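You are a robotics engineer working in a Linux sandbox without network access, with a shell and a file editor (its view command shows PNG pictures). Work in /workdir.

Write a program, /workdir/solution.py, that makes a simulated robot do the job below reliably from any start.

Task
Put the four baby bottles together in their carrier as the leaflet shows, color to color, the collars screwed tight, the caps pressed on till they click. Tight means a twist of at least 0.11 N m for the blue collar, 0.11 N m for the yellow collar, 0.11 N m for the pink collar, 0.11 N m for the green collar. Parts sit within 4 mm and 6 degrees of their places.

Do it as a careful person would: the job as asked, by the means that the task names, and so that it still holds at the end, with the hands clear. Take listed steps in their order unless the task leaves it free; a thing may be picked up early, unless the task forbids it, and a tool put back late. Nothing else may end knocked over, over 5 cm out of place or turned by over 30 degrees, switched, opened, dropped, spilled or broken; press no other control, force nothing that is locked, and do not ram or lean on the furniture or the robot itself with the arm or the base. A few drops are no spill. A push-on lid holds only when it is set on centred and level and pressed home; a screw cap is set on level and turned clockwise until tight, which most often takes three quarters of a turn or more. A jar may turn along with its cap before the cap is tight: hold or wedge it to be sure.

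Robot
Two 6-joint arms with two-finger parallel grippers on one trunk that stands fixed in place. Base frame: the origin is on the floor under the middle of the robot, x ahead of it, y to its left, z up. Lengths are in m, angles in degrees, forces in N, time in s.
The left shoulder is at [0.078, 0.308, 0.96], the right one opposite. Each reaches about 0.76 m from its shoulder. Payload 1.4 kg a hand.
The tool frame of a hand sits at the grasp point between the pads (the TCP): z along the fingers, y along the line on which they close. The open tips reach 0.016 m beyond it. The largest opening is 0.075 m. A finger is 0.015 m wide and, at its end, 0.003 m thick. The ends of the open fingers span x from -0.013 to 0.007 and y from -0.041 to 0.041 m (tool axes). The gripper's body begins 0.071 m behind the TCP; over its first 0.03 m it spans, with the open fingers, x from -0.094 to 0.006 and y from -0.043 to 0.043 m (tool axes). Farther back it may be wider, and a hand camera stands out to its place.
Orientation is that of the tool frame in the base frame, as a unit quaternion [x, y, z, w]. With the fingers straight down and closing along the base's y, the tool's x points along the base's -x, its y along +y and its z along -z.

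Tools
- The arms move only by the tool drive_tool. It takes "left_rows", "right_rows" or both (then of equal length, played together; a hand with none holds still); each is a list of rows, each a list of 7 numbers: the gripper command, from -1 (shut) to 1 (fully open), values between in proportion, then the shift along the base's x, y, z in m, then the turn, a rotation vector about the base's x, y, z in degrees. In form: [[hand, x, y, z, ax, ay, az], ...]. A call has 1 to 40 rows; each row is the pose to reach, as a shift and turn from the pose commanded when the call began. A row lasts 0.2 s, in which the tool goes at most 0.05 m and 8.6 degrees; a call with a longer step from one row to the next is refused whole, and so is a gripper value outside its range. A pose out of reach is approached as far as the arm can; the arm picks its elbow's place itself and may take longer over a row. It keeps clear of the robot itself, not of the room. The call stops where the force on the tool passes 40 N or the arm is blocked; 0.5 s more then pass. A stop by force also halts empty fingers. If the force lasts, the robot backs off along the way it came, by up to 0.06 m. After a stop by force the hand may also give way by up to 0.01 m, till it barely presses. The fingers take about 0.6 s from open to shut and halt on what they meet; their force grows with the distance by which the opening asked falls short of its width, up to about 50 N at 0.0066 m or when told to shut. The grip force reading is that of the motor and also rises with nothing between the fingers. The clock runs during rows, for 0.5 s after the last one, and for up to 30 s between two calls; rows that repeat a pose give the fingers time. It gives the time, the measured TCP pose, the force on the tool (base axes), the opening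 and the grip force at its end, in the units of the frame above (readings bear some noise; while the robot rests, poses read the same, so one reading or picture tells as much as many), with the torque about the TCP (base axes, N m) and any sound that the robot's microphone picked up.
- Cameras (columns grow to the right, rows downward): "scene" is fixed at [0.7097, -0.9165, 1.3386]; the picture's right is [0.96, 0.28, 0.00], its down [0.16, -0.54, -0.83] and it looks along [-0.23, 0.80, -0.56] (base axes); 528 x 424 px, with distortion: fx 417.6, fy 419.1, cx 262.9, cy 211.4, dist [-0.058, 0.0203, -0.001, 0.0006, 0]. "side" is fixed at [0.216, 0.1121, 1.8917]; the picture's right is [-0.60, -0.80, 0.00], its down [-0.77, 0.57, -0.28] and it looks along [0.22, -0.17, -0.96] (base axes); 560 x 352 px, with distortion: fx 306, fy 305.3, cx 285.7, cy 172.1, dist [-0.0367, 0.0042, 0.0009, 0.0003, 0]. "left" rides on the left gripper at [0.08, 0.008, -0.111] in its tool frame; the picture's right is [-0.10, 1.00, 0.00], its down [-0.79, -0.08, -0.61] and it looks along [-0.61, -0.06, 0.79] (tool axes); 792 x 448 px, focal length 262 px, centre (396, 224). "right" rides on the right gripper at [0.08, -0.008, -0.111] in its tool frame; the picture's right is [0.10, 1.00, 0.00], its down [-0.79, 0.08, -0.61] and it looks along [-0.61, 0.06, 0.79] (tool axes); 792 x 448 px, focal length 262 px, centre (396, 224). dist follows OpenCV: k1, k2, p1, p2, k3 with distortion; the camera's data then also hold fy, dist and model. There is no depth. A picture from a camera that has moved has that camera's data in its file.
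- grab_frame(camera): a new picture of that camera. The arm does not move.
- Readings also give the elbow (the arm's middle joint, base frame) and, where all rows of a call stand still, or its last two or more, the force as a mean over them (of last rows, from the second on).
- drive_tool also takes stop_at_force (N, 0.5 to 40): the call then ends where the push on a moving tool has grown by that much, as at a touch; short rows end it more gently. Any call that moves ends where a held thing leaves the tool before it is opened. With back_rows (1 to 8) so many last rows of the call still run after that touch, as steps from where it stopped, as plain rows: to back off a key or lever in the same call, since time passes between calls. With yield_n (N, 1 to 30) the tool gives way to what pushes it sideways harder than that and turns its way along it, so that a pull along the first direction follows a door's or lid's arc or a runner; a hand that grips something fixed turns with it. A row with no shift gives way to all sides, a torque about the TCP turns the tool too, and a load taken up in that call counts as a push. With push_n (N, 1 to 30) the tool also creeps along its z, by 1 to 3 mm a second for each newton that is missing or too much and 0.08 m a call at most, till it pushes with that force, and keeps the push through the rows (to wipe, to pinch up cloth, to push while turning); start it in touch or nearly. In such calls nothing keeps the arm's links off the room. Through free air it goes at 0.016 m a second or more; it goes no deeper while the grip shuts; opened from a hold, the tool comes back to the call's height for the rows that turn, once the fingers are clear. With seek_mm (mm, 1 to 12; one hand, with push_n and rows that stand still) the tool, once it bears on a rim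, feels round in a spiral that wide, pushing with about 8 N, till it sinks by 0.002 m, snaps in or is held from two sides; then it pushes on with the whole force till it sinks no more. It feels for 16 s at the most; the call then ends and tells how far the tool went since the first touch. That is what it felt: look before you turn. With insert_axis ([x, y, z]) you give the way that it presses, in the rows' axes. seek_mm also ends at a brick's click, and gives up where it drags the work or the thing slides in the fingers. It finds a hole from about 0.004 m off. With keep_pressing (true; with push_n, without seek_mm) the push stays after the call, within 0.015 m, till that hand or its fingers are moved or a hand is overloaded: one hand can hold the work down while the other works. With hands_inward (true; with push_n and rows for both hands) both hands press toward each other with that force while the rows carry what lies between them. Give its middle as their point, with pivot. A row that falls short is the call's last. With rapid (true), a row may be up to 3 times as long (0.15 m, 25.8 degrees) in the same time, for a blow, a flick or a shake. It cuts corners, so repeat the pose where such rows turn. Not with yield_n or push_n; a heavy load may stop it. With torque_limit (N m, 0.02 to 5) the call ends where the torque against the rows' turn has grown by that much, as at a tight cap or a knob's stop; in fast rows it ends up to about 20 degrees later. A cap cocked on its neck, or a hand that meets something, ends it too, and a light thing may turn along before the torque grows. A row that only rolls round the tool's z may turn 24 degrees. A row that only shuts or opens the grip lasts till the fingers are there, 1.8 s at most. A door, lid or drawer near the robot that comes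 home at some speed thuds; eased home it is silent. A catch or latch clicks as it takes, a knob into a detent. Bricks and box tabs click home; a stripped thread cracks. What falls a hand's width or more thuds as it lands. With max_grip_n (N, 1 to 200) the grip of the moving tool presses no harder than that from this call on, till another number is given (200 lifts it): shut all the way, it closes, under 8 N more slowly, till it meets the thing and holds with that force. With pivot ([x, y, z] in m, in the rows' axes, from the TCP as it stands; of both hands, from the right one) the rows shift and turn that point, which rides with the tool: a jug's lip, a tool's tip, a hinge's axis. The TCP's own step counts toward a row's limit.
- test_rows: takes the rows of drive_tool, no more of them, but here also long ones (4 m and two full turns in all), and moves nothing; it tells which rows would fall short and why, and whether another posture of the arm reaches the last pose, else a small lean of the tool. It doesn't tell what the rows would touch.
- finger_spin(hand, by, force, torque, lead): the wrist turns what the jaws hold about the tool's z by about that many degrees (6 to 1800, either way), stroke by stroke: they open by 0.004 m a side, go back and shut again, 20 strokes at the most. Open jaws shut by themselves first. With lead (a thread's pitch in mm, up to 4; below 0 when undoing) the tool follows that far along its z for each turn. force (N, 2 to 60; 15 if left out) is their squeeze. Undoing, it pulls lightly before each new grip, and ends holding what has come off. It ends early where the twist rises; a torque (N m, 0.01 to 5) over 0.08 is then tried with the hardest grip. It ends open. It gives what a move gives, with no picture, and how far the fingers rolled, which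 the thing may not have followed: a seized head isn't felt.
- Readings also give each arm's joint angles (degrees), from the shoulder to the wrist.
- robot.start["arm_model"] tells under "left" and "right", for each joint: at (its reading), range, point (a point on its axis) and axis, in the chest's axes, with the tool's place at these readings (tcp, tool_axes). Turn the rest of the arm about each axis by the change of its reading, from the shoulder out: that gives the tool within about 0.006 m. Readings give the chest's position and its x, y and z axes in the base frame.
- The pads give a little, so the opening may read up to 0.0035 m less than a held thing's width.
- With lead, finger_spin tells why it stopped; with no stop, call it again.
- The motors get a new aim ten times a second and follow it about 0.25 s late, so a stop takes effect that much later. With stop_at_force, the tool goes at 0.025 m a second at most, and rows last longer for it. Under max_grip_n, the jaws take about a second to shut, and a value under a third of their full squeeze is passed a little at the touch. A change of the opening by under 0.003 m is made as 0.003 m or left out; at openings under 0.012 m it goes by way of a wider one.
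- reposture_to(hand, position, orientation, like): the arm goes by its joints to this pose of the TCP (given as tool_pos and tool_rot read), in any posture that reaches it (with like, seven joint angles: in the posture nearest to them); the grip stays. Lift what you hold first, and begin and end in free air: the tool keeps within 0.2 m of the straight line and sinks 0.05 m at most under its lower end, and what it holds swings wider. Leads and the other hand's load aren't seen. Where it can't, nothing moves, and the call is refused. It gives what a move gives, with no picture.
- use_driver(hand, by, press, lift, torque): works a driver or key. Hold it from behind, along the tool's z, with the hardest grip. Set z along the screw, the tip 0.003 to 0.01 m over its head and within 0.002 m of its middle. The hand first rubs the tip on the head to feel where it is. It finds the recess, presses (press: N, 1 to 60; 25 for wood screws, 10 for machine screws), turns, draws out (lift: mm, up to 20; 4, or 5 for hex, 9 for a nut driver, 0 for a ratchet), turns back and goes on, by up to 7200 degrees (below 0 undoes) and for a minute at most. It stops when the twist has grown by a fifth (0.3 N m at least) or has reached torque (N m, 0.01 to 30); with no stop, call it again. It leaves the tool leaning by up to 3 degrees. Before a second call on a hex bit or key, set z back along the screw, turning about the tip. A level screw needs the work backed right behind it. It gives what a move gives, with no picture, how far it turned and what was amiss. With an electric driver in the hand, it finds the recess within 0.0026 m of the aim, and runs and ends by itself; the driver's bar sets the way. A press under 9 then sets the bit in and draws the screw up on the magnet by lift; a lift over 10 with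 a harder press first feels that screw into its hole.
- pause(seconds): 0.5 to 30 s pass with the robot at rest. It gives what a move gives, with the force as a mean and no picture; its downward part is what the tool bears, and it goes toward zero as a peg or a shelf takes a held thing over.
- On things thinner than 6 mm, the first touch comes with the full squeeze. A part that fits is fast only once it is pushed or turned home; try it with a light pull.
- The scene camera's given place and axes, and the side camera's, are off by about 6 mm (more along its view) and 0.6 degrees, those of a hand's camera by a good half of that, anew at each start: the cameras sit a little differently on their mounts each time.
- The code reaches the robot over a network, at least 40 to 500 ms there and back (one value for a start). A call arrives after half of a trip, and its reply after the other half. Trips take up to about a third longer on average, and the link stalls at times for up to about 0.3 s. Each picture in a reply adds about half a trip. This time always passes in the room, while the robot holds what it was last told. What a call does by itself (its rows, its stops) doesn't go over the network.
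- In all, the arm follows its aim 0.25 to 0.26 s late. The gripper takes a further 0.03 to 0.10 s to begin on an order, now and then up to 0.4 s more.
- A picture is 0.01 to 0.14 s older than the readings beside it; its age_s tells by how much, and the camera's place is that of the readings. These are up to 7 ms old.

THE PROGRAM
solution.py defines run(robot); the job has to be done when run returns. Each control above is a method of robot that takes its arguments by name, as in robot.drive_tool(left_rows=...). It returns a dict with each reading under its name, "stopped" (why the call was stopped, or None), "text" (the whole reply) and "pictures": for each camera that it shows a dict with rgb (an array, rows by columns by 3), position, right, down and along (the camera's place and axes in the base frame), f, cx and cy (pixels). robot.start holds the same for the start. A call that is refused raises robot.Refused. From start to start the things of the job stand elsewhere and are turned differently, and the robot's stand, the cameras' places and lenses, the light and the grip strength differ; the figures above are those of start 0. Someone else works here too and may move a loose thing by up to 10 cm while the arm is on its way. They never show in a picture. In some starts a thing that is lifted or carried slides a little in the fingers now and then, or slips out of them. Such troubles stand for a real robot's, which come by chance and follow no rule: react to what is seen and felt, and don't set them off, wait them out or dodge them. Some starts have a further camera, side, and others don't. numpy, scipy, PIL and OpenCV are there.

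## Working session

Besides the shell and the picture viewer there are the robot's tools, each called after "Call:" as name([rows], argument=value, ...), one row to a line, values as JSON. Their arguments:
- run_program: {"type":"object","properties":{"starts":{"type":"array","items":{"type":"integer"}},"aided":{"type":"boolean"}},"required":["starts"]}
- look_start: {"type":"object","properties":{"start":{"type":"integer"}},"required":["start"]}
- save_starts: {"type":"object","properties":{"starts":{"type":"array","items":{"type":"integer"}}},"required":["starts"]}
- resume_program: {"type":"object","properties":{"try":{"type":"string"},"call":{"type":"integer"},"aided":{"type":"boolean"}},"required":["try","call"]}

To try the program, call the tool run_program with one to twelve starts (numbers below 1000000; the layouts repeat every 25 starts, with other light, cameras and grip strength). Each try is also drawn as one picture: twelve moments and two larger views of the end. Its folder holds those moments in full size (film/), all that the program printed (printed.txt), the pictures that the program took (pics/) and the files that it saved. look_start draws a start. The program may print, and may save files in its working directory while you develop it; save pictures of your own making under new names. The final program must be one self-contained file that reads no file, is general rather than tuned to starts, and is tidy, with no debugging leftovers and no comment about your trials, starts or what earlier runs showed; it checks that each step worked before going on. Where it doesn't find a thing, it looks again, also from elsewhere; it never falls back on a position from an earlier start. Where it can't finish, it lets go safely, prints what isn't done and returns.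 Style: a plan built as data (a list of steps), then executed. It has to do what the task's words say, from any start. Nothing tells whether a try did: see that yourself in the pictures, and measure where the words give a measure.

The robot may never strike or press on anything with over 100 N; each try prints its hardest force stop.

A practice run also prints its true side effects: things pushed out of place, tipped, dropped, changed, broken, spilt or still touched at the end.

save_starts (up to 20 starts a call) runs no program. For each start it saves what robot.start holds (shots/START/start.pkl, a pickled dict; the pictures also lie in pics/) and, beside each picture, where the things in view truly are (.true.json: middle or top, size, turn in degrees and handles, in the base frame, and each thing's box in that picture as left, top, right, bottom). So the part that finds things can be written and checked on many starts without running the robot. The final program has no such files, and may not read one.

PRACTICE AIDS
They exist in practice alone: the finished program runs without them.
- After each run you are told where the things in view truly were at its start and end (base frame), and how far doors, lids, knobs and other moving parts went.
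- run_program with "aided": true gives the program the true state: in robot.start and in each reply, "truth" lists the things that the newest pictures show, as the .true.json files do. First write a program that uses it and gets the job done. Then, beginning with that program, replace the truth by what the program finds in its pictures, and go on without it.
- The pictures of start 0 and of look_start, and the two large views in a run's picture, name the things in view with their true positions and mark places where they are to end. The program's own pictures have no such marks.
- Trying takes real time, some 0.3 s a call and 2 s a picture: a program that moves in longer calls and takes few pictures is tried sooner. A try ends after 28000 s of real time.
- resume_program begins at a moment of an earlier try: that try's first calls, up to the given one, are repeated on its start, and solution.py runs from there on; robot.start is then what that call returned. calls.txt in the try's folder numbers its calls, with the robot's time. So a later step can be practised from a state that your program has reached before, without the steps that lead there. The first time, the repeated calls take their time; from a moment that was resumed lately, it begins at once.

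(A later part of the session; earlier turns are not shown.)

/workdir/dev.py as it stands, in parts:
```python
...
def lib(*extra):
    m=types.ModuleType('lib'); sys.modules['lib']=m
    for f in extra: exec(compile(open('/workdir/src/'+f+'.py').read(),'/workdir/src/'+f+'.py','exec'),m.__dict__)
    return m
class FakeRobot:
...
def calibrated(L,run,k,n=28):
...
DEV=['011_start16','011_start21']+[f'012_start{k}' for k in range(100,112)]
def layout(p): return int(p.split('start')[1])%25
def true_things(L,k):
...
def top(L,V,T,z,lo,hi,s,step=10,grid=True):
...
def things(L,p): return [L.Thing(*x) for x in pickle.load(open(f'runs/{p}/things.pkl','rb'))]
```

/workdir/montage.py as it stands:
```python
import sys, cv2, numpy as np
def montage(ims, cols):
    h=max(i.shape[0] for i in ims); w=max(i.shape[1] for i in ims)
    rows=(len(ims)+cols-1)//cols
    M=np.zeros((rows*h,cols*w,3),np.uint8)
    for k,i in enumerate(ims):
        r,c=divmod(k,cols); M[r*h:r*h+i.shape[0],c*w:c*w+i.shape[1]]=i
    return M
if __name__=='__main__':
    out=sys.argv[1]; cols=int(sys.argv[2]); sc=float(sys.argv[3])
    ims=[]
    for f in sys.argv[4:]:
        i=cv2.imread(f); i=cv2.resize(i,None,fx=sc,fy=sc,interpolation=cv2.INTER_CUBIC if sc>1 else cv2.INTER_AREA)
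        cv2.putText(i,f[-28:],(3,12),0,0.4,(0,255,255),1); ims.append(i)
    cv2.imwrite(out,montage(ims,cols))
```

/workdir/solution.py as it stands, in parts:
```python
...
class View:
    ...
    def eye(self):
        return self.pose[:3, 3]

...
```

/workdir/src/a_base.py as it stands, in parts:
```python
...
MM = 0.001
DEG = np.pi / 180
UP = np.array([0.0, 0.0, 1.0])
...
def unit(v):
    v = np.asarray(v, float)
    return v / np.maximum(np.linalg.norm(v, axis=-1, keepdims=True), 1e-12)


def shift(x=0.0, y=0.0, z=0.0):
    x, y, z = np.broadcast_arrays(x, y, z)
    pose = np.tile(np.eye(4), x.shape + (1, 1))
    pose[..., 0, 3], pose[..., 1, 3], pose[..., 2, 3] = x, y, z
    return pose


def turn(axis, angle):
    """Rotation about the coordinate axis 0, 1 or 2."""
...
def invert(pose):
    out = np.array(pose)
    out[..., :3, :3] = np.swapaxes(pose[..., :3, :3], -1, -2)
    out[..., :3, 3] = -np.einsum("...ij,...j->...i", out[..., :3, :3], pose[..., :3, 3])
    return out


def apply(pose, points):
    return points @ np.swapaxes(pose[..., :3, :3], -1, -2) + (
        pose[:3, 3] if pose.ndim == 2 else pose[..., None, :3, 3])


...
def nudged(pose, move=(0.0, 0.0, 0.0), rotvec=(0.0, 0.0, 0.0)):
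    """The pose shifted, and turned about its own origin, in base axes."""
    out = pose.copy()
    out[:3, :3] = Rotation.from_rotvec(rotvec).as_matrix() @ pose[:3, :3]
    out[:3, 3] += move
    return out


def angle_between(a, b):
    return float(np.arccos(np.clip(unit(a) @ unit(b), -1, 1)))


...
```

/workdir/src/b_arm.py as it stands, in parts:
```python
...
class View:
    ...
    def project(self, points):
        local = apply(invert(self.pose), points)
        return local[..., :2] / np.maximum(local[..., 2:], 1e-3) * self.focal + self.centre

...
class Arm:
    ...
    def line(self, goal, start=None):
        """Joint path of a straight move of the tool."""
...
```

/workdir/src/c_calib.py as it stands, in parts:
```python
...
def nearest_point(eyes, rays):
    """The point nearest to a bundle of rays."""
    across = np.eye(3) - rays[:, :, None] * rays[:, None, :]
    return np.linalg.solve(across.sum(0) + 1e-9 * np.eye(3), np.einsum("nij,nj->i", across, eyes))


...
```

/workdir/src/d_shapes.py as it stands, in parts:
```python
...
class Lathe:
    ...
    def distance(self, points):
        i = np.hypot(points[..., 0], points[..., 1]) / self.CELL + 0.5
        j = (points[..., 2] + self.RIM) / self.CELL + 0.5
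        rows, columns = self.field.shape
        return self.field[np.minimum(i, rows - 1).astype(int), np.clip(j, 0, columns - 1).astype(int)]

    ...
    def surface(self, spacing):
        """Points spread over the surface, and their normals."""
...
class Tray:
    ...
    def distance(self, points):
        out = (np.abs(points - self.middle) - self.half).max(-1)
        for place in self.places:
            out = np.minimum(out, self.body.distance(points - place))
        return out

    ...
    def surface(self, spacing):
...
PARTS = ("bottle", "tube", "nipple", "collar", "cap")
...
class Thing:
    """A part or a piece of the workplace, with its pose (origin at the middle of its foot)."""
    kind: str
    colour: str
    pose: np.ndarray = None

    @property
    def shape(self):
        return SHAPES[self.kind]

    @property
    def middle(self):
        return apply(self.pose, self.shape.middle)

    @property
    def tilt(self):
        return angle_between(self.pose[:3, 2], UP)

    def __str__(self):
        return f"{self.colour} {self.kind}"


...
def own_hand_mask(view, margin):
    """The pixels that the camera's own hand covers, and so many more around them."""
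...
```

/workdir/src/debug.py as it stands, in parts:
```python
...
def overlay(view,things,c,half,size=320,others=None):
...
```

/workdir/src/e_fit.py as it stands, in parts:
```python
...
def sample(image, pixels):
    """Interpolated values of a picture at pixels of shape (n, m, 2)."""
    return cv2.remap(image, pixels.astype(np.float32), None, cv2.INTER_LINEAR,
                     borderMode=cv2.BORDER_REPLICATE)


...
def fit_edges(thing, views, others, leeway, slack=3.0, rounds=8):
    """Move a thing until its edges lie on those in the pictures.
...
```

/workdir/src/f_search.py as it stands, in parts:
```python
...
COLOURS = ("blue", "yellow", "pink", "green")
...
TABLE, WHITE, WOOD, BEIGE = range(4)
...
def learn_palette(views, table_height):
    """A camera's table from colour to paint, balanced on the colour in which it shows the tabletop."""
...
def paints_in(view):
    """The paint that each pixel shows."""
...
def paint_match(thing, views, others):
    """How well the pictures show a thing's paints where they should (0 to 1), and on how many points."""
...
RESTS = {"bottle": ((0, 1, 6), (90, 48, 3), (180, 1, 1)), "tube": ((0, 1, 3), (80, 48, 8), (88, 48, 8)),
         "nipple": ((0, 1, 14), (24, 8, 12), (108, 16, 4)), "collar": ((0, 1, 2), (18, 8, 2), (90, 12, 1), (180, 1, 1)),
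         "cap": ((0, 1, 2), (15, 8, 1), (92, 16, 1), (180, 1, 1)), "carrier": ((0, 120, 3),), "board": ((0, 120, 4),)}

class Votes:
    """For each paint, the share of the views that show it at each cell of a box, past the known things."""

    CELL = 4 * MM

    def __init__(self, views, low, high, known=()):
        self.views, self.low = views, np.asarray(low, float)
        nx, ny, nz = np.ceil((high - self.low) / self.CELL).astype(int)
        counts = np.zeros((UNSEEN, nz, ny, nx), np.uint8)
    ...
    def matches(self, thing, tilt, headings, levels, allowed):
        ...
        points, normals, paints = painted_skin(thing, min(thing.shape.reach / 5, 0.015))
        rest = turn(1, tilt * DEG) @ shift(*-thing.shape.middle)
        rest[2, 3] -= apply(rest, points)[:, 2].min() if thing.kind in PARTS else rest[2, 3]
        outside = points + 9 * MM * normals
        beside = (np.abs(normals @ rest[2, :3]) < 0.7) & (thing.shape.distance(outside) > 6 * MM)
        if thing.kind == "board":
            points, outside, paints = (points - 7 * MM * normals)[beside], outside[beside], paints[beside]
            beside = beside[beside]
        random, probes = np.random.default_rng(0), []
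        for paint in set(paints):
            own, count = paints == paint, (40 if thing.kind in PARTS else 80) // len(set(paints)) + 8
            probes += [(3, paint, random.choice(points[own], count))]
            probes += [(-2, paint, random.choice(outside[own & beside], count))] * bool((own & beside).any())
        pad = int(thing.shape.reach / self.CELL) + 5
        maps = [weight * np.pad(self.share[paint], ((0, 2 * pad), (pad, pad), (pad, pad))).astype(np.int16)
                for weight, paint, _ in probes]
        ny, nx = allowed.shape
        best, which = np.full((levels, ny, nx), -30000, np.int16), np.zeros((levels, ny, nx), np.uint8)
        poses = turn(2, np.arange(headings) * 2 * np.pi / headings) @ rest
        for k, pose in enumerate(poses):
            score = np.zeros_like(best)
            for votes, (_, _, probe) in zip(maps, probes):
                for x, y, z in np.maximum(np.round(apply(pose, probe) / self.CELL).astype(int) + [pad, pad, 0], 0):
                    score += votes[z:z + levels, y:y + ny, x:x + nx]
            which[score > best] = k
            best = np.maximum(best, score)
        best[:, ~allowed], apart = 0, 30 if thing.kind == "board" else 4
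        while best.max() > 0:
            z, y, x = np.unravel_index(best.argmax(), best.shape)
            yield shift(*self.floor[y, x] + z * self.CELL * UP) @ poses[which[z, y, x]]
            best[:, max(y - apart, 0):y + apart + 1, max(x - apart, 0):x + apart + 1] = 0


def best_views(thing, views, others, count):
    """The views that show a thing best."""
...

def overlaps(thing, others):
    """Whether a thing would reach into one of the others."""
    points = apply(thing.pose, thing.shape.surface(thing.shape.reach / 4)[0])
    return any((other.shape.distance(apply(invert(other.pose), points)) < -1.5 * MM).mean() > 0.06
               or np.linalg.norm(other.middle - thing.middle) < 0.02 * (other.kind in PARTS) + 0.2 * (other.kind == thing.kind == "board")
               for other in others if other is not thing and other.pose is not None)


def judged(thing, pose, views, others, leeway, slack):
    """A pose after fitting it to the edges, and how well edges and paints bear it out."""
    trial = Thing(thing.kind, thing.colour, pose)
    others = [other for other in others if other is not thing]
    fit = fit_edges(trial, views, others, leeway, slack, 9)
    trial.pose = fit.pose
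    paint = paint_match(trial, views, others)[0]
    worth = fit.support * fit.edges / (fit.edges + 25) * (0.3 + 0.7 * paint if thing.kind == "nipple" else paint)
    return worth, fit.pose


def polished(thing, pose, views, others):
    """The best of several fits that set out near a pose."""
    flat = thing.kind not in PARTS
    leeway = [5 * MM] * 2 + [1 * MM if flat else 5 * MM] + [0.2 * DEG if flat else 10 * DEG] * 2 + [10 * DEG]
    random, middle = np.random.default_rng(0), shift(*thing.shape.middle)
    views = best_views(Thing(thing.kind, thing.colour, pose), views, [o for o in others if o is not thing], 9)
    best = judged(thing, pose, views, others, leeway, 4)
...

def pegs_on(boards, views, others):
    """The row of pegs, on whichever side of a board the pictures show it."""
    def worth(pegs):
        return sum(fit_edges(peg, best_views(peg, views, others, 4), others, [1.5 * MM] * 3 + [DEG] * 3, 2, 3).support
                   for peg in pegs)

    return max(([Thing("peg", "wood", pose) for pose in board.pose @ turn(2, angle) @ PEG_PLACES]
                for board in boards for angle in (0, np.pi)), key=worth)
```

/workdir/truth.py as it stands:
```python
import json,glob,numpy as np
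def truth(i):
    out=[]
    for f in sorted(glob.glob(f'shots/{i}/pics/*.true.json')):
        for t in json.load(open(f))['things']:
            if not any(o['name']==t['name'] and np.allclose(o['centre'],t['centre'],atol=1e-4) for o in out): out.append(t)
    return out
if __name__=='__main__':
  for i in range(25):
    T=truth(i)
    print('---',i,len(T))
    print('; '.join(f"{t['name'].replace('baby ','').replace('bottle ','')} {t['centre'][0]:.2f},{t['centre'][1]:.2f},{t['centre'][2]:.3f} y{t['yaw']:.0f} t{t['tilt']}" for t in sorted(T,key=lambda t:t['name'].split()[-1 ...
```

View /workdir/tmp/a.png

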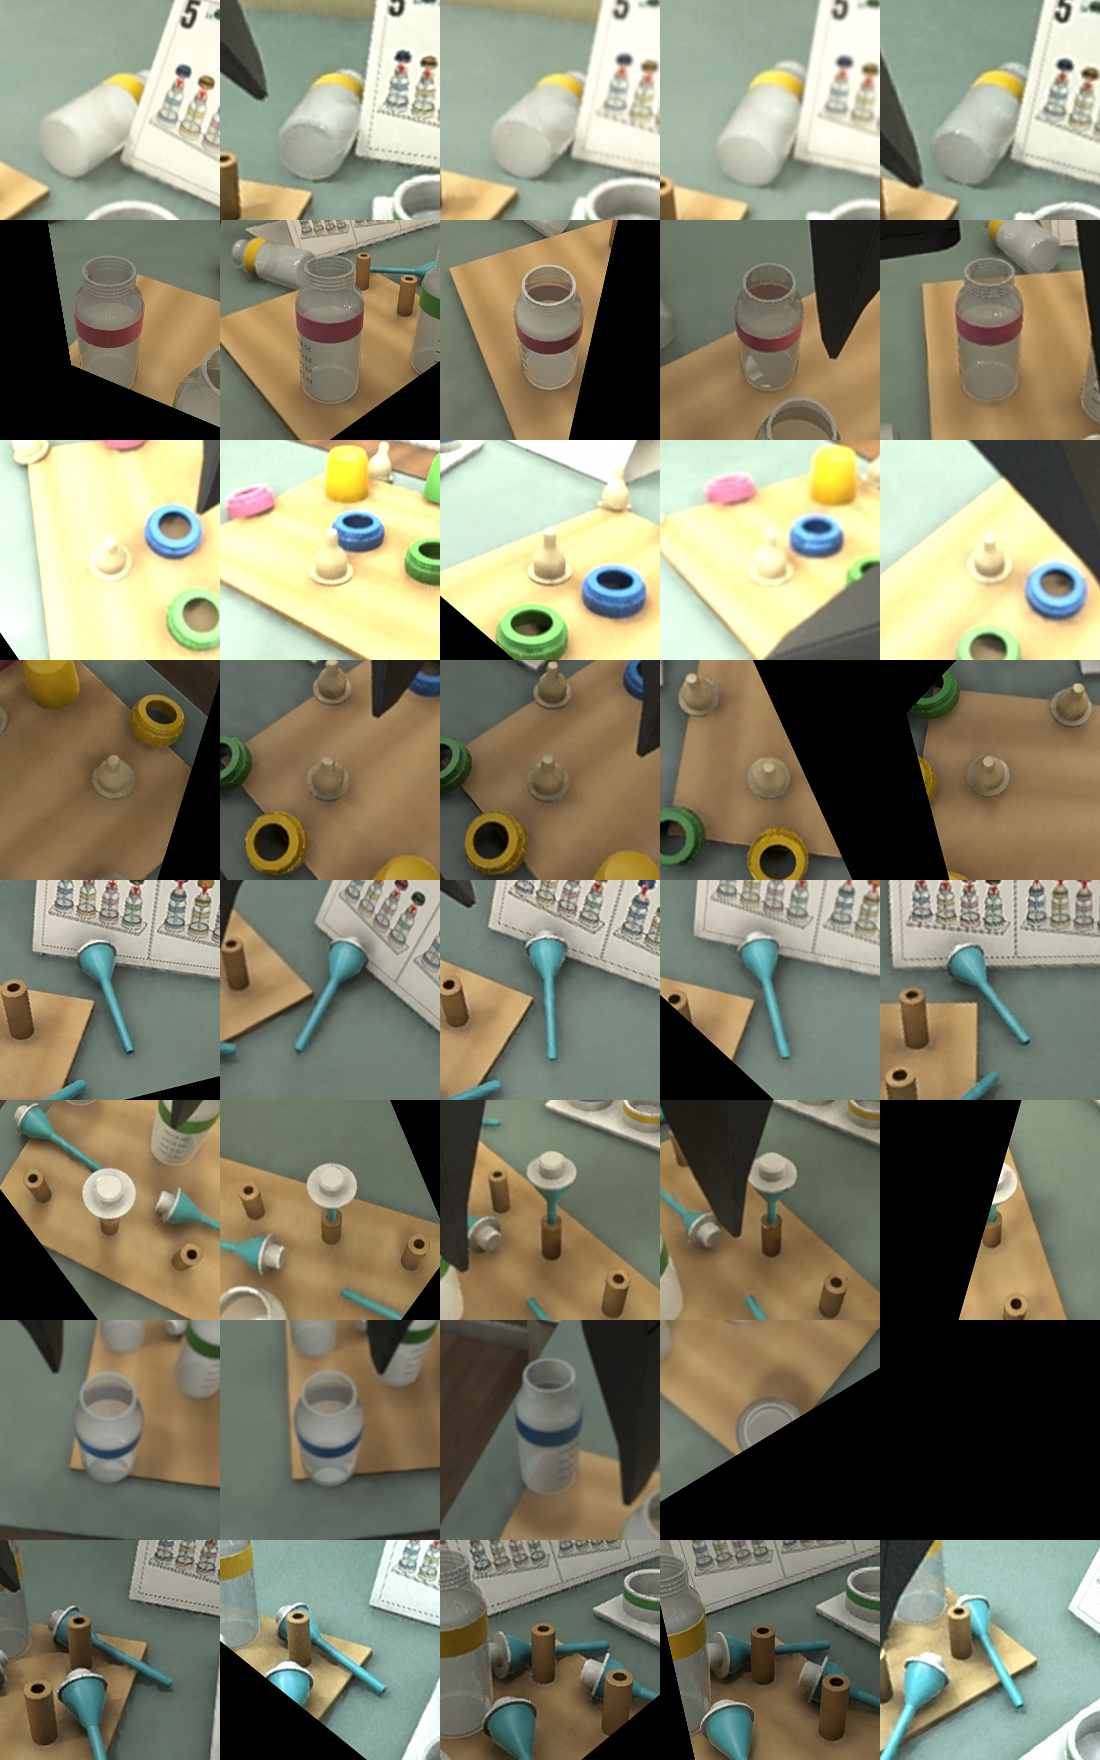

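```bash
cd /workdir && python - <<'EOF'
s=open('src/f_search.py').read()
s=s.replace('''            own, count = paints == paint, (40 if thing.kind in PARTS else 80) // len(set(paints)) + 8
''','''            own, count = paints == paint, {"board": 80, "carrier": 24}.get(thing.kind, 8 if paint == WHITE else 48)
''')
a=s.index('def judged('); b=s.index('def pegs_on')
s=s[:a]+'''def judged(thing, pose, views, others, slack):
    """How well edges and paints bear out a pose after fitting it, and that fitted pose."""
    trial = Thing(thing.kind, thing.colour, pose)
    others = [other for other in others if other is not thing]
    leeway = [5 * MM] * 3 + [8 * DEG] * 3 if thing.kind in PARTS else [5 * MM, 5 * MM, MM, 0.2 * DEG, 0.2 * DEG, 8 * DEG]
    fit = fit_edges(trial, views, others, leeway, slack, 9)
    trial.pose = fit.pose
    paint = paint_match(trial, views, others)[0]
    paint = 0.3 + 0.7 * paint if thing.kind == "nipple" else paint
    return fit.support * fit.edges / (fit.edges + 25) * paint, fit.pose


def polished(thing, pose, views, others):
    """The best of several fits that set out near a pose."""
    random, middle, loose = np.random.default_rng(0), shift(*thing.shape.middle), thing.kind in PARTS
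    views = best_views(Thing(thing.kind, thing.colour, pose), views, [o for o in others if o is not thing], 8)
    best = judged(thing, pose, views, others, 4)
    for k in range(14):
        if k >= 2 and best[0] > (0.55, 0.42, 0.3)[k // 5]:
            break
        move = random.normal(0, (1.5 + k / 3) * MM, 3) * [1, 1, 0.5 * loose]
        spin = random.normal(0, 4 * MM / thing.shape.reach, 3) * [loose, loose, 1]
        if k % 4 == 0 and best[1][2, 2] > 0.8:
            move, spin = move * (k > 0), np.cross(best[1][:3, 2], UP)
        start = nudged(best[1] @ middle, move, spin) @ invert(middle)
        best = max(best, judged(thing, start, views, others, 3), key=itemgetter(0))
    return best


def search(things, votes, others, allowed, levels=3, effort=1):
    """Give things that look alike their likeliest poses, and note how well each is borne out."""
    thing, others = things[0], list(others)

    def free(pose):
        return not overlaps(Thing(thing.kind, thing.colour, pose), others)

    poses = [peg.pose for peg in others if peg.kind == "peg" and thing.kind == "tube" and free(peg.pose)]
    for tilt, headings, places in RESTS[thing.kind]:
        matches = votes.matches(thing, tilt, headings, levels if thing.kind in PARTS else 1, allowed)
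        poses += islice(filter(free, islice(matches, 40 * effort)), places * effort)
    found = [judged(thing, pose, best_views(Thing(thing.kind, thing.colour, pose), votes.views, others, 5), others, 4)
             for pose in poses]
    for thing in things:
        found = sorted((fit for fit in found if free(fit[1])), key=itemgetter(0), reverse=True)
        rivals = found[:1 if found and found[0][0] > SURE else 1 + effort]
        thing.worth, thing.pose = max((polished(thing, pose, votes.views, others) for _, pose in rivals),
                                      key=itemgetter(0), default=(0.0, None))
        if thing.pose is None:
            break
        others.append(thing)


'''+s[b:]
s=s.replace('class Votes:','SURE = 0.36\n\n\nclass Votes:').replace(')}\n\n\nSURE',')}\nSURE')
s=s.replace("               for other in others if other is not thing and other.pose is not None)","               for other in others if other is not thing and other.pose is not None and other.kind != \"peg\")")
open('src/f_search.py','w').write(s)
s=open('src/a_base.py').read().replace('islice\n','islice\nfrom operator import itemgetter\n'); open('src/a_base.py','w').write(s)
s=open('src/d_shapes.py').read().replace('    pose: np.ndarray = None\n','    pose: np.ndarray = None\n    worth: float = 0.0\n'); open('src/d_shapes.py','w').write(s)
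EOF
cat > t18.py <<'EOF'
from dev import *
L=lib('a_base','b_arm','debug','c_calib','d_shapes','e_fit','f_search'); from lib import *
from truth import truth
for p in sys.argv[1:]:
    p=DEV[int(p)]; t0=time.time()
    A,V,X=calibrated(L,p,layout(p)); V=V[:28]; T=truth(layout(p))
    for a in A: a.palette=learn_palette([v for v in V if v.arm is a],.74)
    box=(.12,-.66,.74),np.array([.86,.86,.876]); s=''; pegs=[]
    ST=[[[Thing(*x) for x in g] for g in st] for st in ([[('carrier','white')]]+[[(k,c)] for k in('bottle','cap') for c in COLOURS],[[('board','wood')]*2]+[[('collar',c)] for c in COLOURS]+[[('tube','teal')]*4],[[('nipple','beige')]*4])]
    ALL=[t for st in ST for g in st for t in g]; allowed=None
    K=lambda:[t for t in ALL if t.worth>(SURE if t.kind in PARTS else .2)]+pegs
    for effort in(1,3):
      for stage in ST:
        stage=[[t for t in g if t not in K()] for g in stage]
        if not any(stage): continue
        if effort>1: s+=' again:'+','.join(f'{t.kind}{t.worth:.2f}' for g in stage for t in g)
        W=Votes(V,*box,K())
        if allowed is None:
            bare=cv2.morphologyEx(np.uint8(W.share[TABLE,0]>55),cv2.MORPH_OPEN,np.ones((4,4)))
            allowed=cv2.fillConvexPoly(np.zeros_like(bare),cv2.convexHull(cv2.findNonZero(bare)),1); allowed=cv2.dilate(allowed,np.ones((11,11)))>0
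        for G in filter(None,stage):
            search(G,W,K(),allowed,3,effort)
            if G[0].kind=='board': pegs=pegs_on(G,V,K())
    for th in ALL:
        if th.pose is None: s+=f' {th} NONE'; continue
        c=[y for y in T if th.kind in y['name'].split()[-1] and (th.colour not in COLOURS or th.colour in y['name'])]
        if th.worth<.42: s+=f' {th.kind[:3]}{th.worth*100:.0f}'
        if c:
            y=min(c,key=lambda y:np.linalg.norm(th.middle-y['centre'])); d=(th.middle-y['centre'])[:2 if th.kind=='carrier' else 3]; dt=th.tilt/DEG-y['tilt']
            if np.linalg.norm(d)>.005 or abs(dt)>4: s+=f' {th.kind}(!{np.round(d*1e3)} t{th.tilt/DEG:.0f}/{y["tilt"]})'
    print(p[-3:],f'{time.time()-t0:.0f}s',s,flush=True); pickle.dump([(t.kind,t.colour,t.pose,t.worth) for t in ALL+pegs],open(f'runs/{p}/things.pkl','wb'))
EOF
export OMP_NUM_THREADS=1; python t18.py 0 1 2 3 4 5 6 > tmp/o1 2>&1 & python t18.py 7 8 9 10 11 12 13 > tmp/o2 2>&1; wait; cat tmp/o1 tmp/o2
```

```text
t16 28s  again:bottle0.10
t21 27s  again:bottle0.19
100 39s  again:bottle0.09,bottle0.16 bot15 bottle(![ -4. -12.   4.] t106/90)
101 37s  again:bottle0.17,bottle0.16 bot19 bottle(![36. -0. -2.] t90/90)
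102 23s 
103 29s  again:bottle0.13
104 23s 
105 29s  again:bottle0.12
106 54s  again:bottle0.08,bottle0.35 again:nipple0.18 car31 bot40 bot38 bot41 tub39 nipple(![-2.  2. -0.] t9/17)
107 33s  again:bottle0.08 bot11 bottle(![ 407. -284.   -8.] t2/0) tub40 tube(![-1.  1. -1.] t86/82) tub37
108 22s 
109 33s  again:bottle0.15 tub41
110 41s  again:bottle0.08 again:tube0.33 tub38
111 25s  nipple(![ 3. -2. -1.] t14/0)
```

```bash
cd /workdir && python - <<'EOF'
s=open('src/f_search.py').read()
a=s.index('        random, probes = np.random.default_rng(0), []'); b=s.index('        best[:, ~allowed], apart')
s=s[:a]+'''        random, probes, pad = np.random.default_rng(0), [], int(thing.shape.reach / self.CELL) + 5
        for paint in set(paints):
            own, count = paints == paint, {"board": 80, "carrier": 20}.get(thing.kind, 40)
            votes = np.pad(self.share[paint], ((0, 2 * pad), (pad, pad), (pad, pad))).astype(np.int16)
            around = outside[own & beside if (own & beside).any() else own]
            probes.append((votes, random.choice(points[own], count), random.choice(around, count),
                           15 if paint == WHITE and thing.kind == "tube" else 3))
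        ny, nx = allowed.shape

        def summed(votes, points):
            total = np.zeros((levels, ny, nx), np.int16)
            for x, y, z in np.maximum(np.round(points / self.CELL).astype(int) + [pad, pad, 0], 0):
                total += votes[z:z + levels, y:y + ny, x:x + nx]
            return total / np.float32(len(points))

        best, which = np.zeros((levels, ny, nx), np.float32), np.zeros((levels, ny, nx), np.uint8)
        poses = turn(2, np.arange(headings) * 2 * np.pi / headings) @ rest
        for k, pose in enumerate(poses):
            score = np.prod([np.maximum(summed(votes, apply(pose, on)) - 0.7 * summed(votes, apply(pose, off)), 0) + base
                             for votes, on, off, base in probes], axis=0)
            which[score > best] = k
            best = np.maximum(best, score)
'''+s[b:]
open('src/f_search.py','w').write(s)
s=open('t18.py').read()
s=s.replace("[[('carrier','white')]]+[[(k,c)] for k in('bottle','cap') for c in COLOURS],[[('board','wood')]*2]+","[[('carrier','white')]]+[[('cap',c)] for c in COLOURS],[[('bottle',c)] for c in COLOURS]+[[('board','wood')]*2],")
open('t18.py','w').write(s)
EOF
export OMP_NUM_THREADS=1; python t18.py 0 1 2 3 4 5 6 > tmp/o1 2>&1 & python t18.py 7 8 9 10 11 12 13 > tmp/o2 2>&1; wait; cat tmp/o1 tmp/o2
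```

```text
t16 21s 
t21 21s 
100 40s  again:nipple0.19 bot42 bottle(![-1.  0. -5.] t92/90)
101 26s 
102 22s 
103 21s 
104 23s 
105 23s 
106 59s  again:bottle0.35,bottle0.14 again:collar0.30 car31 bot40 bot10 bottle(![ 118. -380.  -43.] t77/0) col30 tub40 nipple(![-1.  1. -1.] t10/17)
107 40s  again:tube0.31 again:nipple0.17 tub39 tube(![-2.  1. -1.] t86/82) nip19 nipple(![-190.  871.  -27.] t99/0)
108 21s 
109 29s  again:nipple0.16 tub41 nip17 nipple(![-105.  -51.  -29.] t96/0)
110 29s  tub37
111 25s  nipple(![-0. -2.  0.] t9/0) nipple(![ 3. -2. -1.] t14/0)
```

```bash
cd /workdir && cat > t21.py <<'EOF'
from dev import *
L=lib('a_base','b_arm','debug','c_calib','d_shapes','e_fit','f_search'); from lib import *
from montage import montage
ims=[];more=[]
for i in (2,8,9,11):
    p=DEV[i]; A,V,X=calibrated(L,p,layout(p)); V=V[:28]; K=things(L,p)
    for a in A: a.palette=learn_palette([v for v in V if v.arm is a],.74)
    KK=[k for k in K if k.kind!='nipple' and k.worth>.3]; box=(.16,-.62,.74),np.array([.78,0.05,.80]); W=Votes(V,*box,KK); maps=[W.share[BEIGE,3]]
    if i==8:
        for t in K:
            if t.worth<.33 and t.kind in('bottle','collar'):
                tt=[x for x in true_things(L,6) if str(x)==str(t)] or [t]; print(t)
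                for v in best_views(tt[0],V,[],3):
                    PAL=np.array([(90,110,90),(255,255,255),(30,90,160),(255,0,255),(200,200,0),(255,90,0),(0,230,255),(170,120,255),(0,190,0),(0,0,0),(50,50,50)],np.uint8)
                    more.append(overlay(v,[],tt[0].middle,.08,125)); r=v.rgb; v.rgb=PAL[paints_in(v)][...,::-1].copy(); more.append(overlay(v,[],tt[0].middle,.08,125)); v.rgb=r
    for mode in(0,1):
      for v in V:
        g=cv2.GaussianBlur(v.rgb,(0,0),.8).astype(np.float32); b=cv2.blur(g,(25,25)); lg=np.log(g+4); 
        if mode==0: e=np.sqrt((cv2.Sobel(lg,-1,1,0)**2+cv2.Sobel(lg,-1,0,1)**2).sum(-1))/8; on=cv2.blur(e,(3,3))>.018
        else: h=lg[...,2]-lg[...,0]; on=h-(cv2.medianBlur(np.uint8(np.clip(h*100+150,0,255)),41)/100-1.5); on=np.abs(on)>.06
        P=paints_in(v); v.cache.setdefault('p0',P); P=v.cache['p0']; v.cache['paints']=np.where(P==UNSEEN,UNSEEN,np.where(on&((P==BEIGE)|(P==WOOD)|(P==WHITE)),BEIGE,TABLE)).astype(np.uint8)
      maps.append(Votes(V,*box,KK).share[BEIGE,3])
    for m in maps:
        im=cv2.cvtColor(cv2.resize(np.uint8(m*2.5),None,fx=2.2,fy=2.2),8)
        for t in true_things(L,layout(p)):
            if t.kind=='nipple': cv2.circle(im,tuple(np.int32((t.middle[:2]-box[0][:2])/.004*2.2)),18,(0,0,255),1)
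        ims.append(im)
a=montage([ims[j*3+k] for k in range(3) for j in range(4)],4); b=montage(more,12)[:,:a.shape[1]]
cv2.imwrite('tmp/a.png',np.vstack([a,np.pad(b,((0,0),(0,a.shape[1]-b.shape[1]),(0,0)))]))
EOF
OMP_NUM_THREADS=1 python t21.py
```

```text
yellow bottle
green collar
```

View /workdir/tmp/a.png

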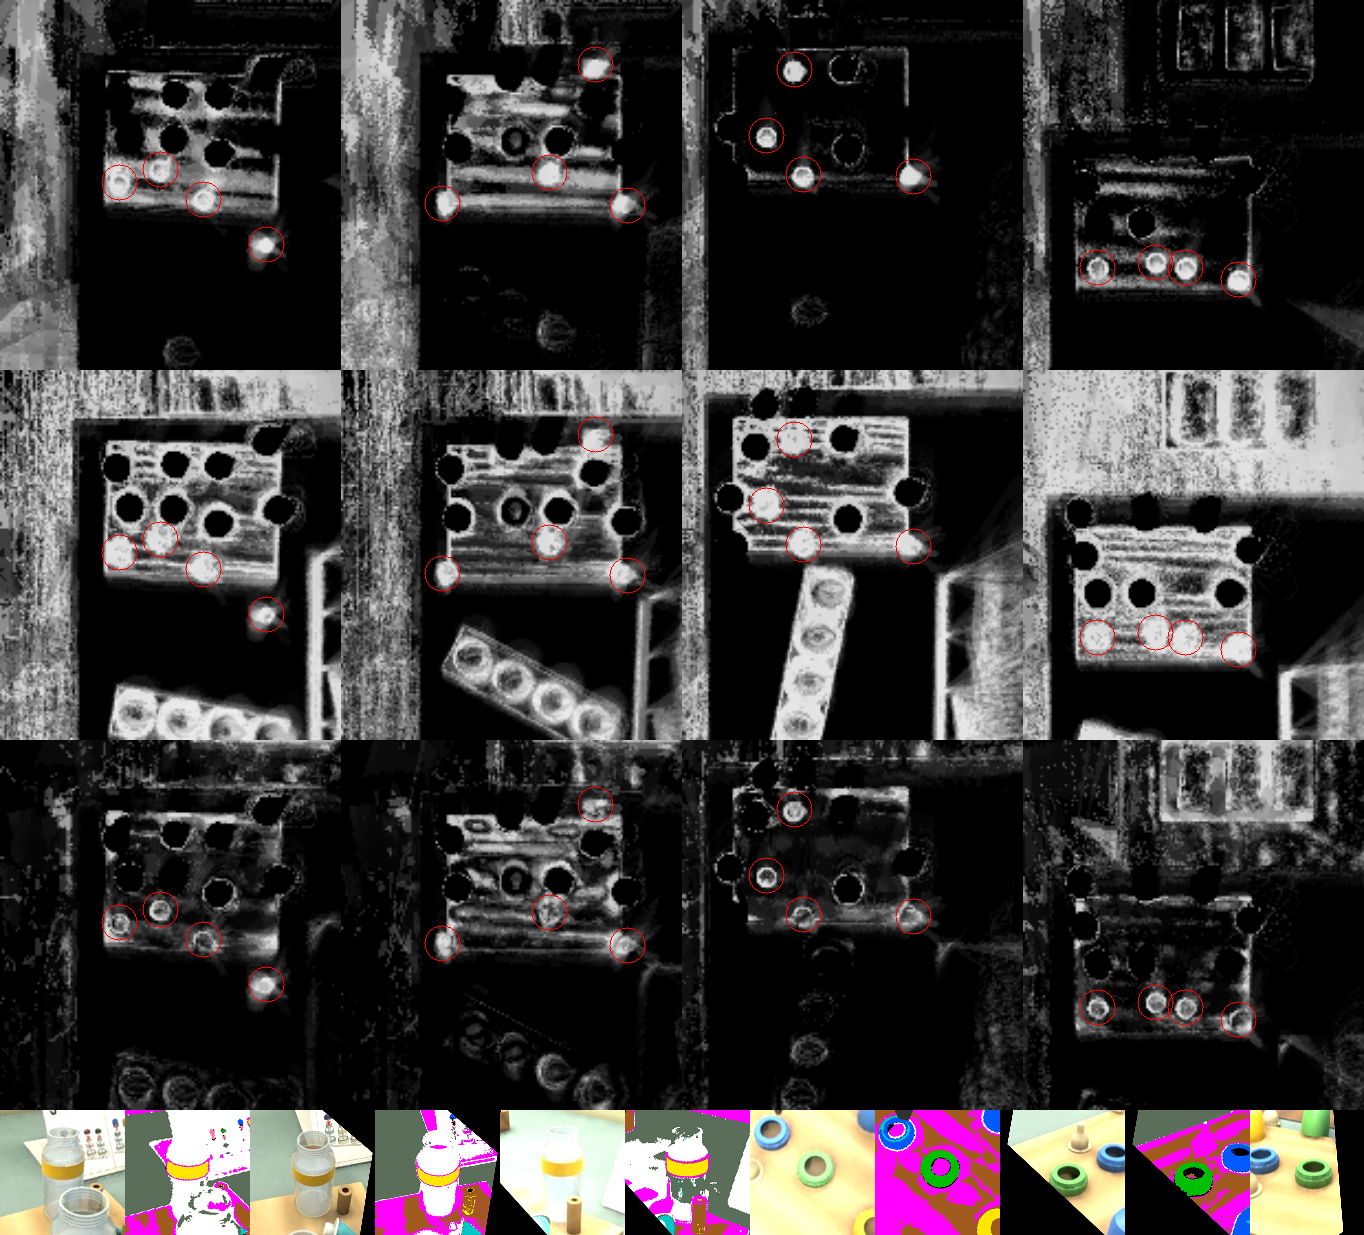

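```bash
cd /workdir && python - <<'EOF'
s=open('src/f_search.py').read()
a=s.index('def overlaps('); b=s.index('def judged(')
s=s[:a]+'''def overlaps(thing, others):
    """Whether a thing would take the place of one of the others."""
    points = apply(thing.pose, thing.shape.surface(thing.shape.reach / 4)[0])
    for other in others:
        apart = np.linalg.norm(other.middle - thing.middle)
        if other.kind in ("board", "peg"):
            if other.kind == thing.kind and apart < 0.2:
                return True
        elif apart < 0.02 or (other.shape.distance(apply(invert(other.pose), points)) < -1.5 * MM).mean() > 0.06:
            return True
    return False


def lifted(thing, pose, others):
    """A pose, raised until the thing does not reach into a board."""
    points, rise = apply(pose, thing.shape.surface(6 * MM)[0]), 0.0
    for board in others:
        if board.kind == "board" and thing.kind in PARTS:
            local = apply(invert(board.pose), points)
            over = (np.abs(local[:, :2]) < board.shape.half[:2] - 4 * MM).all(1)
            rise = max(rise, 2 * board.shape.half[2] - local[over, 2].min(initial=1))
    return nudged(pose, rise * UP)


'''+s[b:]
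s=s.replace('''        poses += islice(filter(free, islice(matches, 40 * effort)), places * effort)
''','''        matches = (lifted(thing, pose, others) for pose in islice(matches, 40 * effort))
        poses += islice(filter(free, matches), places * effort)
''')
s=s.replace("        start = nudged(best[1] @ middle, move, spin) @ invert(middle)\n","        start = lifted(thing, nudged(best[1] @ middle, move, spin) @ invert(middle), others)\n")
open('src/f_search.py','w').write(s)
s=open('t18.py').read()
s=s.replace("[[('bottle',c)] for c in COLOURS]+[[('board','wood')]*2],","[[('board','wood')]*2]+[[('bottle',c)] for c in COLOURS],")
open('t18.py','w').write(s)
EOF
export OMP_NUM_THREADS=1; python t18.py 0 1 2 3 4 5 6 > tmp/o1 2>&1 & python t18.py 7 8 9 10 11 12 13 > tmp/o2 2>&1; wait; cat tmp/o1 tmp/o2
```

```text
t16 23s 
t21 22s 
100 30s  bot41 bottle(![-1.  0. -5.] t92/90) nip40 nipple(![-3.  2.  2.] t9/0)
101 30s  nip39 nipple(![-3. -0.  3.] t10/0)
102 22s 
103 23s 
104 23s 
105 23s 
106 36s  car31 bot40 bot37 bot40 tub40 nipple(![-1.  1. -1.] t10/17)
107 35s  again:tube0.31 tub40 tube(![-1.  1. -1.] t86/82)
108 23s 
109 23s  tub42
110 31s  tub37
111 25s 
```

```bash
cd /workdir
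cat > t22.py <<'EOF'
from dev import *
L=lib('a_base','b_arm','debug','c_calib','d_shapes','e_fit','f_search'); from lib import *
from montage import montage
ims=[]; rs=np.random.default_rng(0)
for i,p in enumerate(DEV):
    A,V,X=calibrated(L,p,layout(p)); V=V[:28]
    P=X[(X[:,0]>.5)&(np.abs(X[:,1])<.4)&(X[:,2]>.76)]; best=[]
    for _ in range(300):
        a,b,c=P[rs.choice(len(P),3,replace=False)]; n=unit(np.cross(b-a,c-a)); m=np.abs((P-a)@n)<.002
        if m.sum()>len(best): best=P[m]
    c=best.mean(0); n=np.linalg.svd(best-c)[2][2]; n*=np.sign(n[2]); x=unit(np.cross(UP,n)); y=np.cross(n,x); o=c-y*(c[2]-.74)/y[2]
    T=np.eye(4); T[:3]=np.c_[x,y,n,o]; u=apply(invert(T),best); print(p,len(best),'tilt %.1f'%(angle_between(n,UP)/DEG),'yaw %.0f'%(np.arctan2(-n[1],-n[0])/DEG),o,(u.min(0)*1e3)[:2],(u.max(0)*1e3)[:2])
    if i in(2,4,13): 
        acc=[]
        a,b=np.meshgrid(np.arange(-260,260),np.arange(400,-40,-1)); Q=apply(T,np.stack([a,b,0*a],-1).reshape(-1,3)/1000)
        for v in V:
            uu=v.project(Q).reshape(a.shape+(2,)); m=sample(1-own_hand_mask(v,4),uu)*(uu>2).all(-1)*(uu<[789,445]).all(-1); acc.append((sample(v.rgb,uu)*m[...,None].astype(float),m))
        im=np.uint8(sum(x[0] for x in acc)/(sum(x[1].astype(float) for x in acc)+1e-9)[...,None])[...,::-1].copy()
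        for k in range(-240,400,40): cv2.putText(im,str(k),(k+260,10),0,.3,(0,0,255)); cv2.line(im,(k+260,12),(k+260,30),(0,0,255)); cv2.putText(im,str(k),(0,400-k),0,.3,(0,0,255)); cv2.line(im,(20,400-k),(50,400-k),(0,0,255))
        ims.append(im)
a=montage(ims,3)
s=cv2.imread('shots/0/pics/000_scene.png'); t=cv2.imread('shots/0/pics/000_side.png')
b=np.hstack([cv2.resize(s[:260,:300],None,fx=2.4,fy=2.4),cv2.resize(t,(993,624))])[:,:1560]
cv2.imwrite('tmp/a.png',np.vstack([a,b]))
EOF
OMP_NUM_THREADS=1 python t22.py
```

```text
011_start16 665 tilt 60.0 yaw -3 [0.63 0.02 0.74] [-188.54   28.29] [226.05 304.66]
011_start21 601 tilt 60.0 yaw -0 [0.67 0.07 0.74] [-182.65   26.52] [227.36 299.86]
012_start100 434 tilt 59.4 yaw 0 [ 0.74 -0.06  0.74] [-191.99   24.49] [216.39 297.28]
012_start101 580 tilt 59.7 yaw -1 [ 0.63 -0.04  0.74] [-188.59   29.64] [228.87 300.42]
012_start102 699 tilt 60.0 yaw -12 [0.57 0.09 0.74] [-239.48   28.72] [170.35 303.06]
012_start103 422 tilt 59.8 yaw -1 [0.73 0.13 0.74] [-179.67   33.37] [224.05 300.73]
012_start104 542 tilt 60.0 yaw 2 [ 0.63 -0.02  0.74] [-177.7    28.06] [232.83 300.96]
012_start105 577 tilt 60.2 yaw -1 [0.58 0.09 0.74] [-217.6    29.57] [188.57 302.  ]
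012_start106 339 tilt 59.6 yaw 3 [0.7  0.02 0.74] [-184.8    27.74] [224.28 299.34]
012_start107 605 tilt 59.6 yaw 1 [ 0.63 -0.    0.74] [-166.15   24.53] [240.09 299.41]
012_start108 704 tilt 59.9 yaw -5 [0.63 0.09 0.74] [-221.49   27.4 ] [197.94 307.88]
012_start109 552 tilt 60.2 yaw -1 [0.63 0.12 0.74] [-218.19   29.44] [194.4 304.5]
012_start110 510 tilt 59.8 yaw 1 [0.67 0.09 0.74] [-207.62   28.37] [202.84 300.17]
012_start111 395 tilt 60.5 yaw -6 [ 0.69 -0.07  0.74] [-181.66   36.75] [228.34 302.59]
```

View /workdir/tmp/a.png

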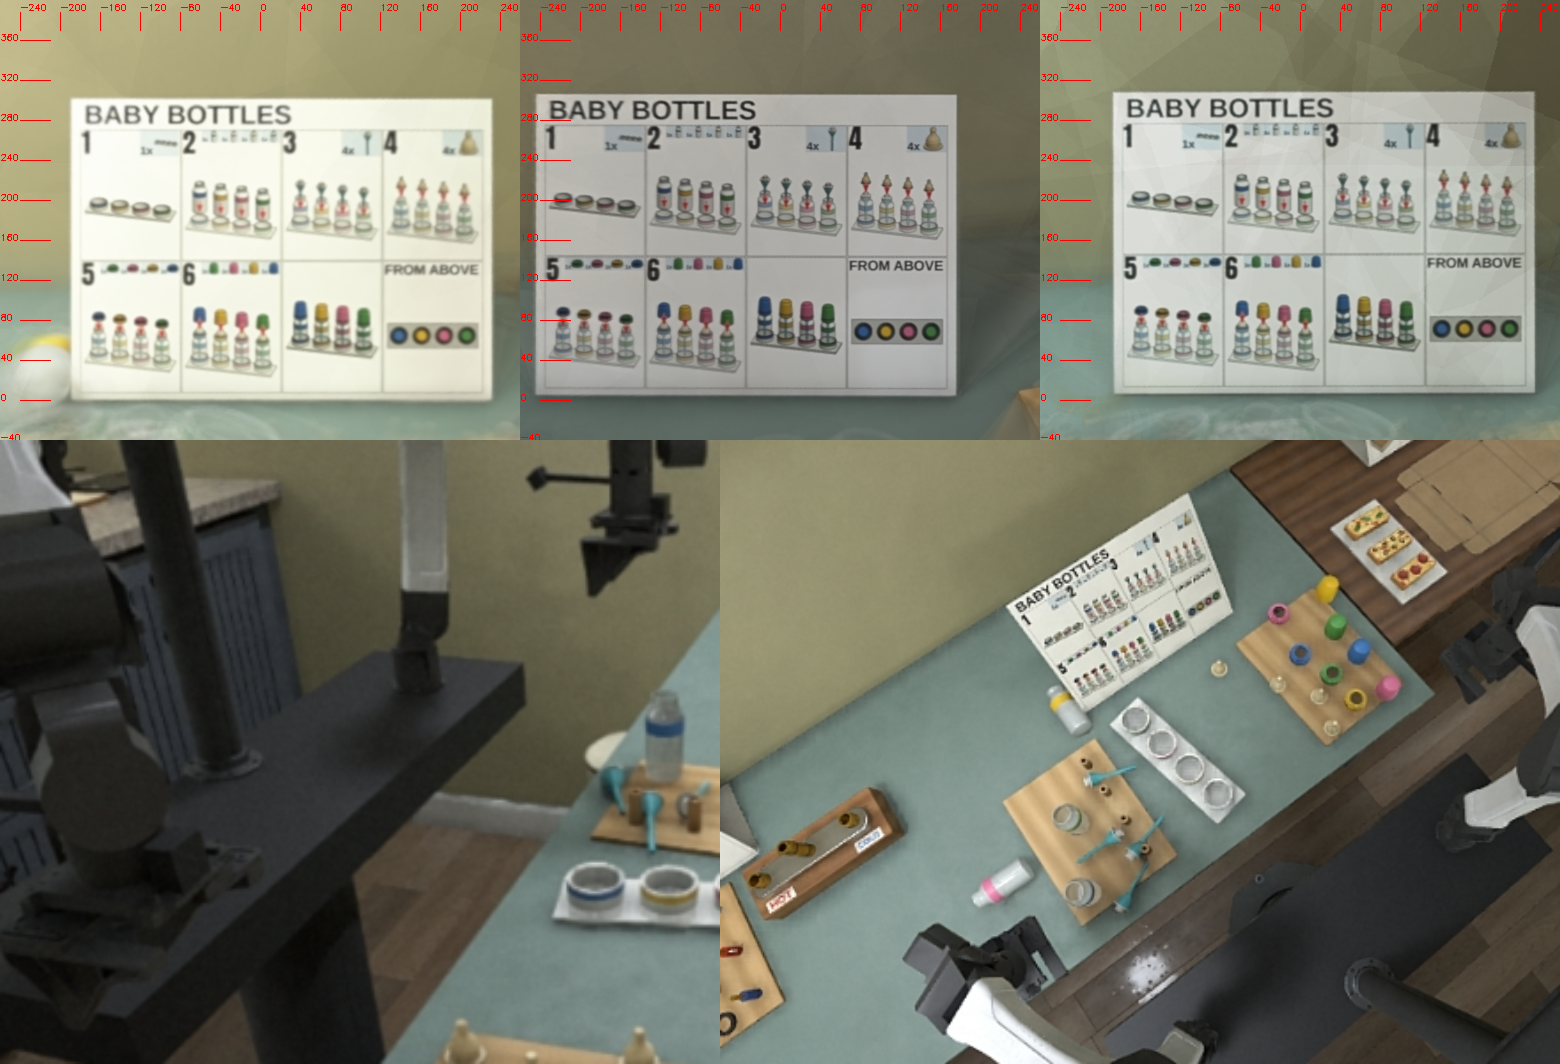

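```bash
cd /workdir && cat > t23.py <<'EOF'
from dev import *
L=lib('a_base','b_arm','debug','c_calib'); from lib import *
S=FakeRobot(0).start['pictures']
def ray(c,u):
    p=S[c]; x=cv2.undistortPoints(np.array([[u]],float),np.array([[p['f'],0,p['cx']],[0,p['fy'],p['cy']],[0,0,1]]),np.array(p['dist']))[0,0]
    return np.array(p['position']),unit(x[0]*np.array(p['right'])+x[1]*np.array(p['down'])+p['along'])
a,b=ray('scene',(53.3,241.7)),ray('side',(421.3,177.7)); P=nearest_point(np.array([a[0],b[0]]),np.array([a[1],b[1]])); print(P*1e3)
for u in((218,92.5),(218,110.5),(174,104)):
    e,r=ray('scene',u); print((e+r*(P[0]-e[0])/r[0])*1e3,(e+r*(P[2]-e[2])/r[2])*1e3)
EOF
python t23.py; cat runs/004_start0/printed.txt 2>/dev/null | tail -5; ls runs
```

```text
[ 153.54 -437.2   855.15]
[153.54 421.97 870.51] [135.29 465.9  855.15]
[153.54 412.34 808.36] [202.61 295.09 855.15]
[153.54  97.89 939.55] [ 35.91 312.44 855.15]
20 right [0.47, -0.44, 0.83] 0 0 0 [0.47, -0.442, 0.8334] [-17.4, 51.4, 0.0, 63.9, 64.2, 90.1, -16.9]
21 right [0.45, -0.38, 0.84] 25 0 0 [0.45, -0.3832, 0.8371] [-12.9, 23.2, 0.0, 111.2, 21.7, 84.9, -12.0]
refused [0.5, -0.3, 1.1] 20 0 0 it found no way there; nothing moved
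22 right [0.45, -0.1, 0.95] 10 25 0 [0.4489, -0.0991, 0.9526] [27.2, 39.1, 0.0, 57.4, 72.9, 90.1, 1.9]
23 right [0.45, 0.0, 0.85] 10 35 0 [0.4463, -0.0026, 0.8484] [37.5, 56.7, 0.0, 49.7, 64.4, 90.2, 2.3]
003_start0
004_start0
005_start0
005_start1
005_start2
006_start1
006_start2
006_start3
006_start4
007_start2
007_start5
008_start2
009_start0
009_start1
010_start1
011_start16
011_start21
012_start100
012_start101
012_start102
012_start103
012_start104
012_start105
012_start106
012_start107
012_start108
012_start109
012_start110
012_start111
```

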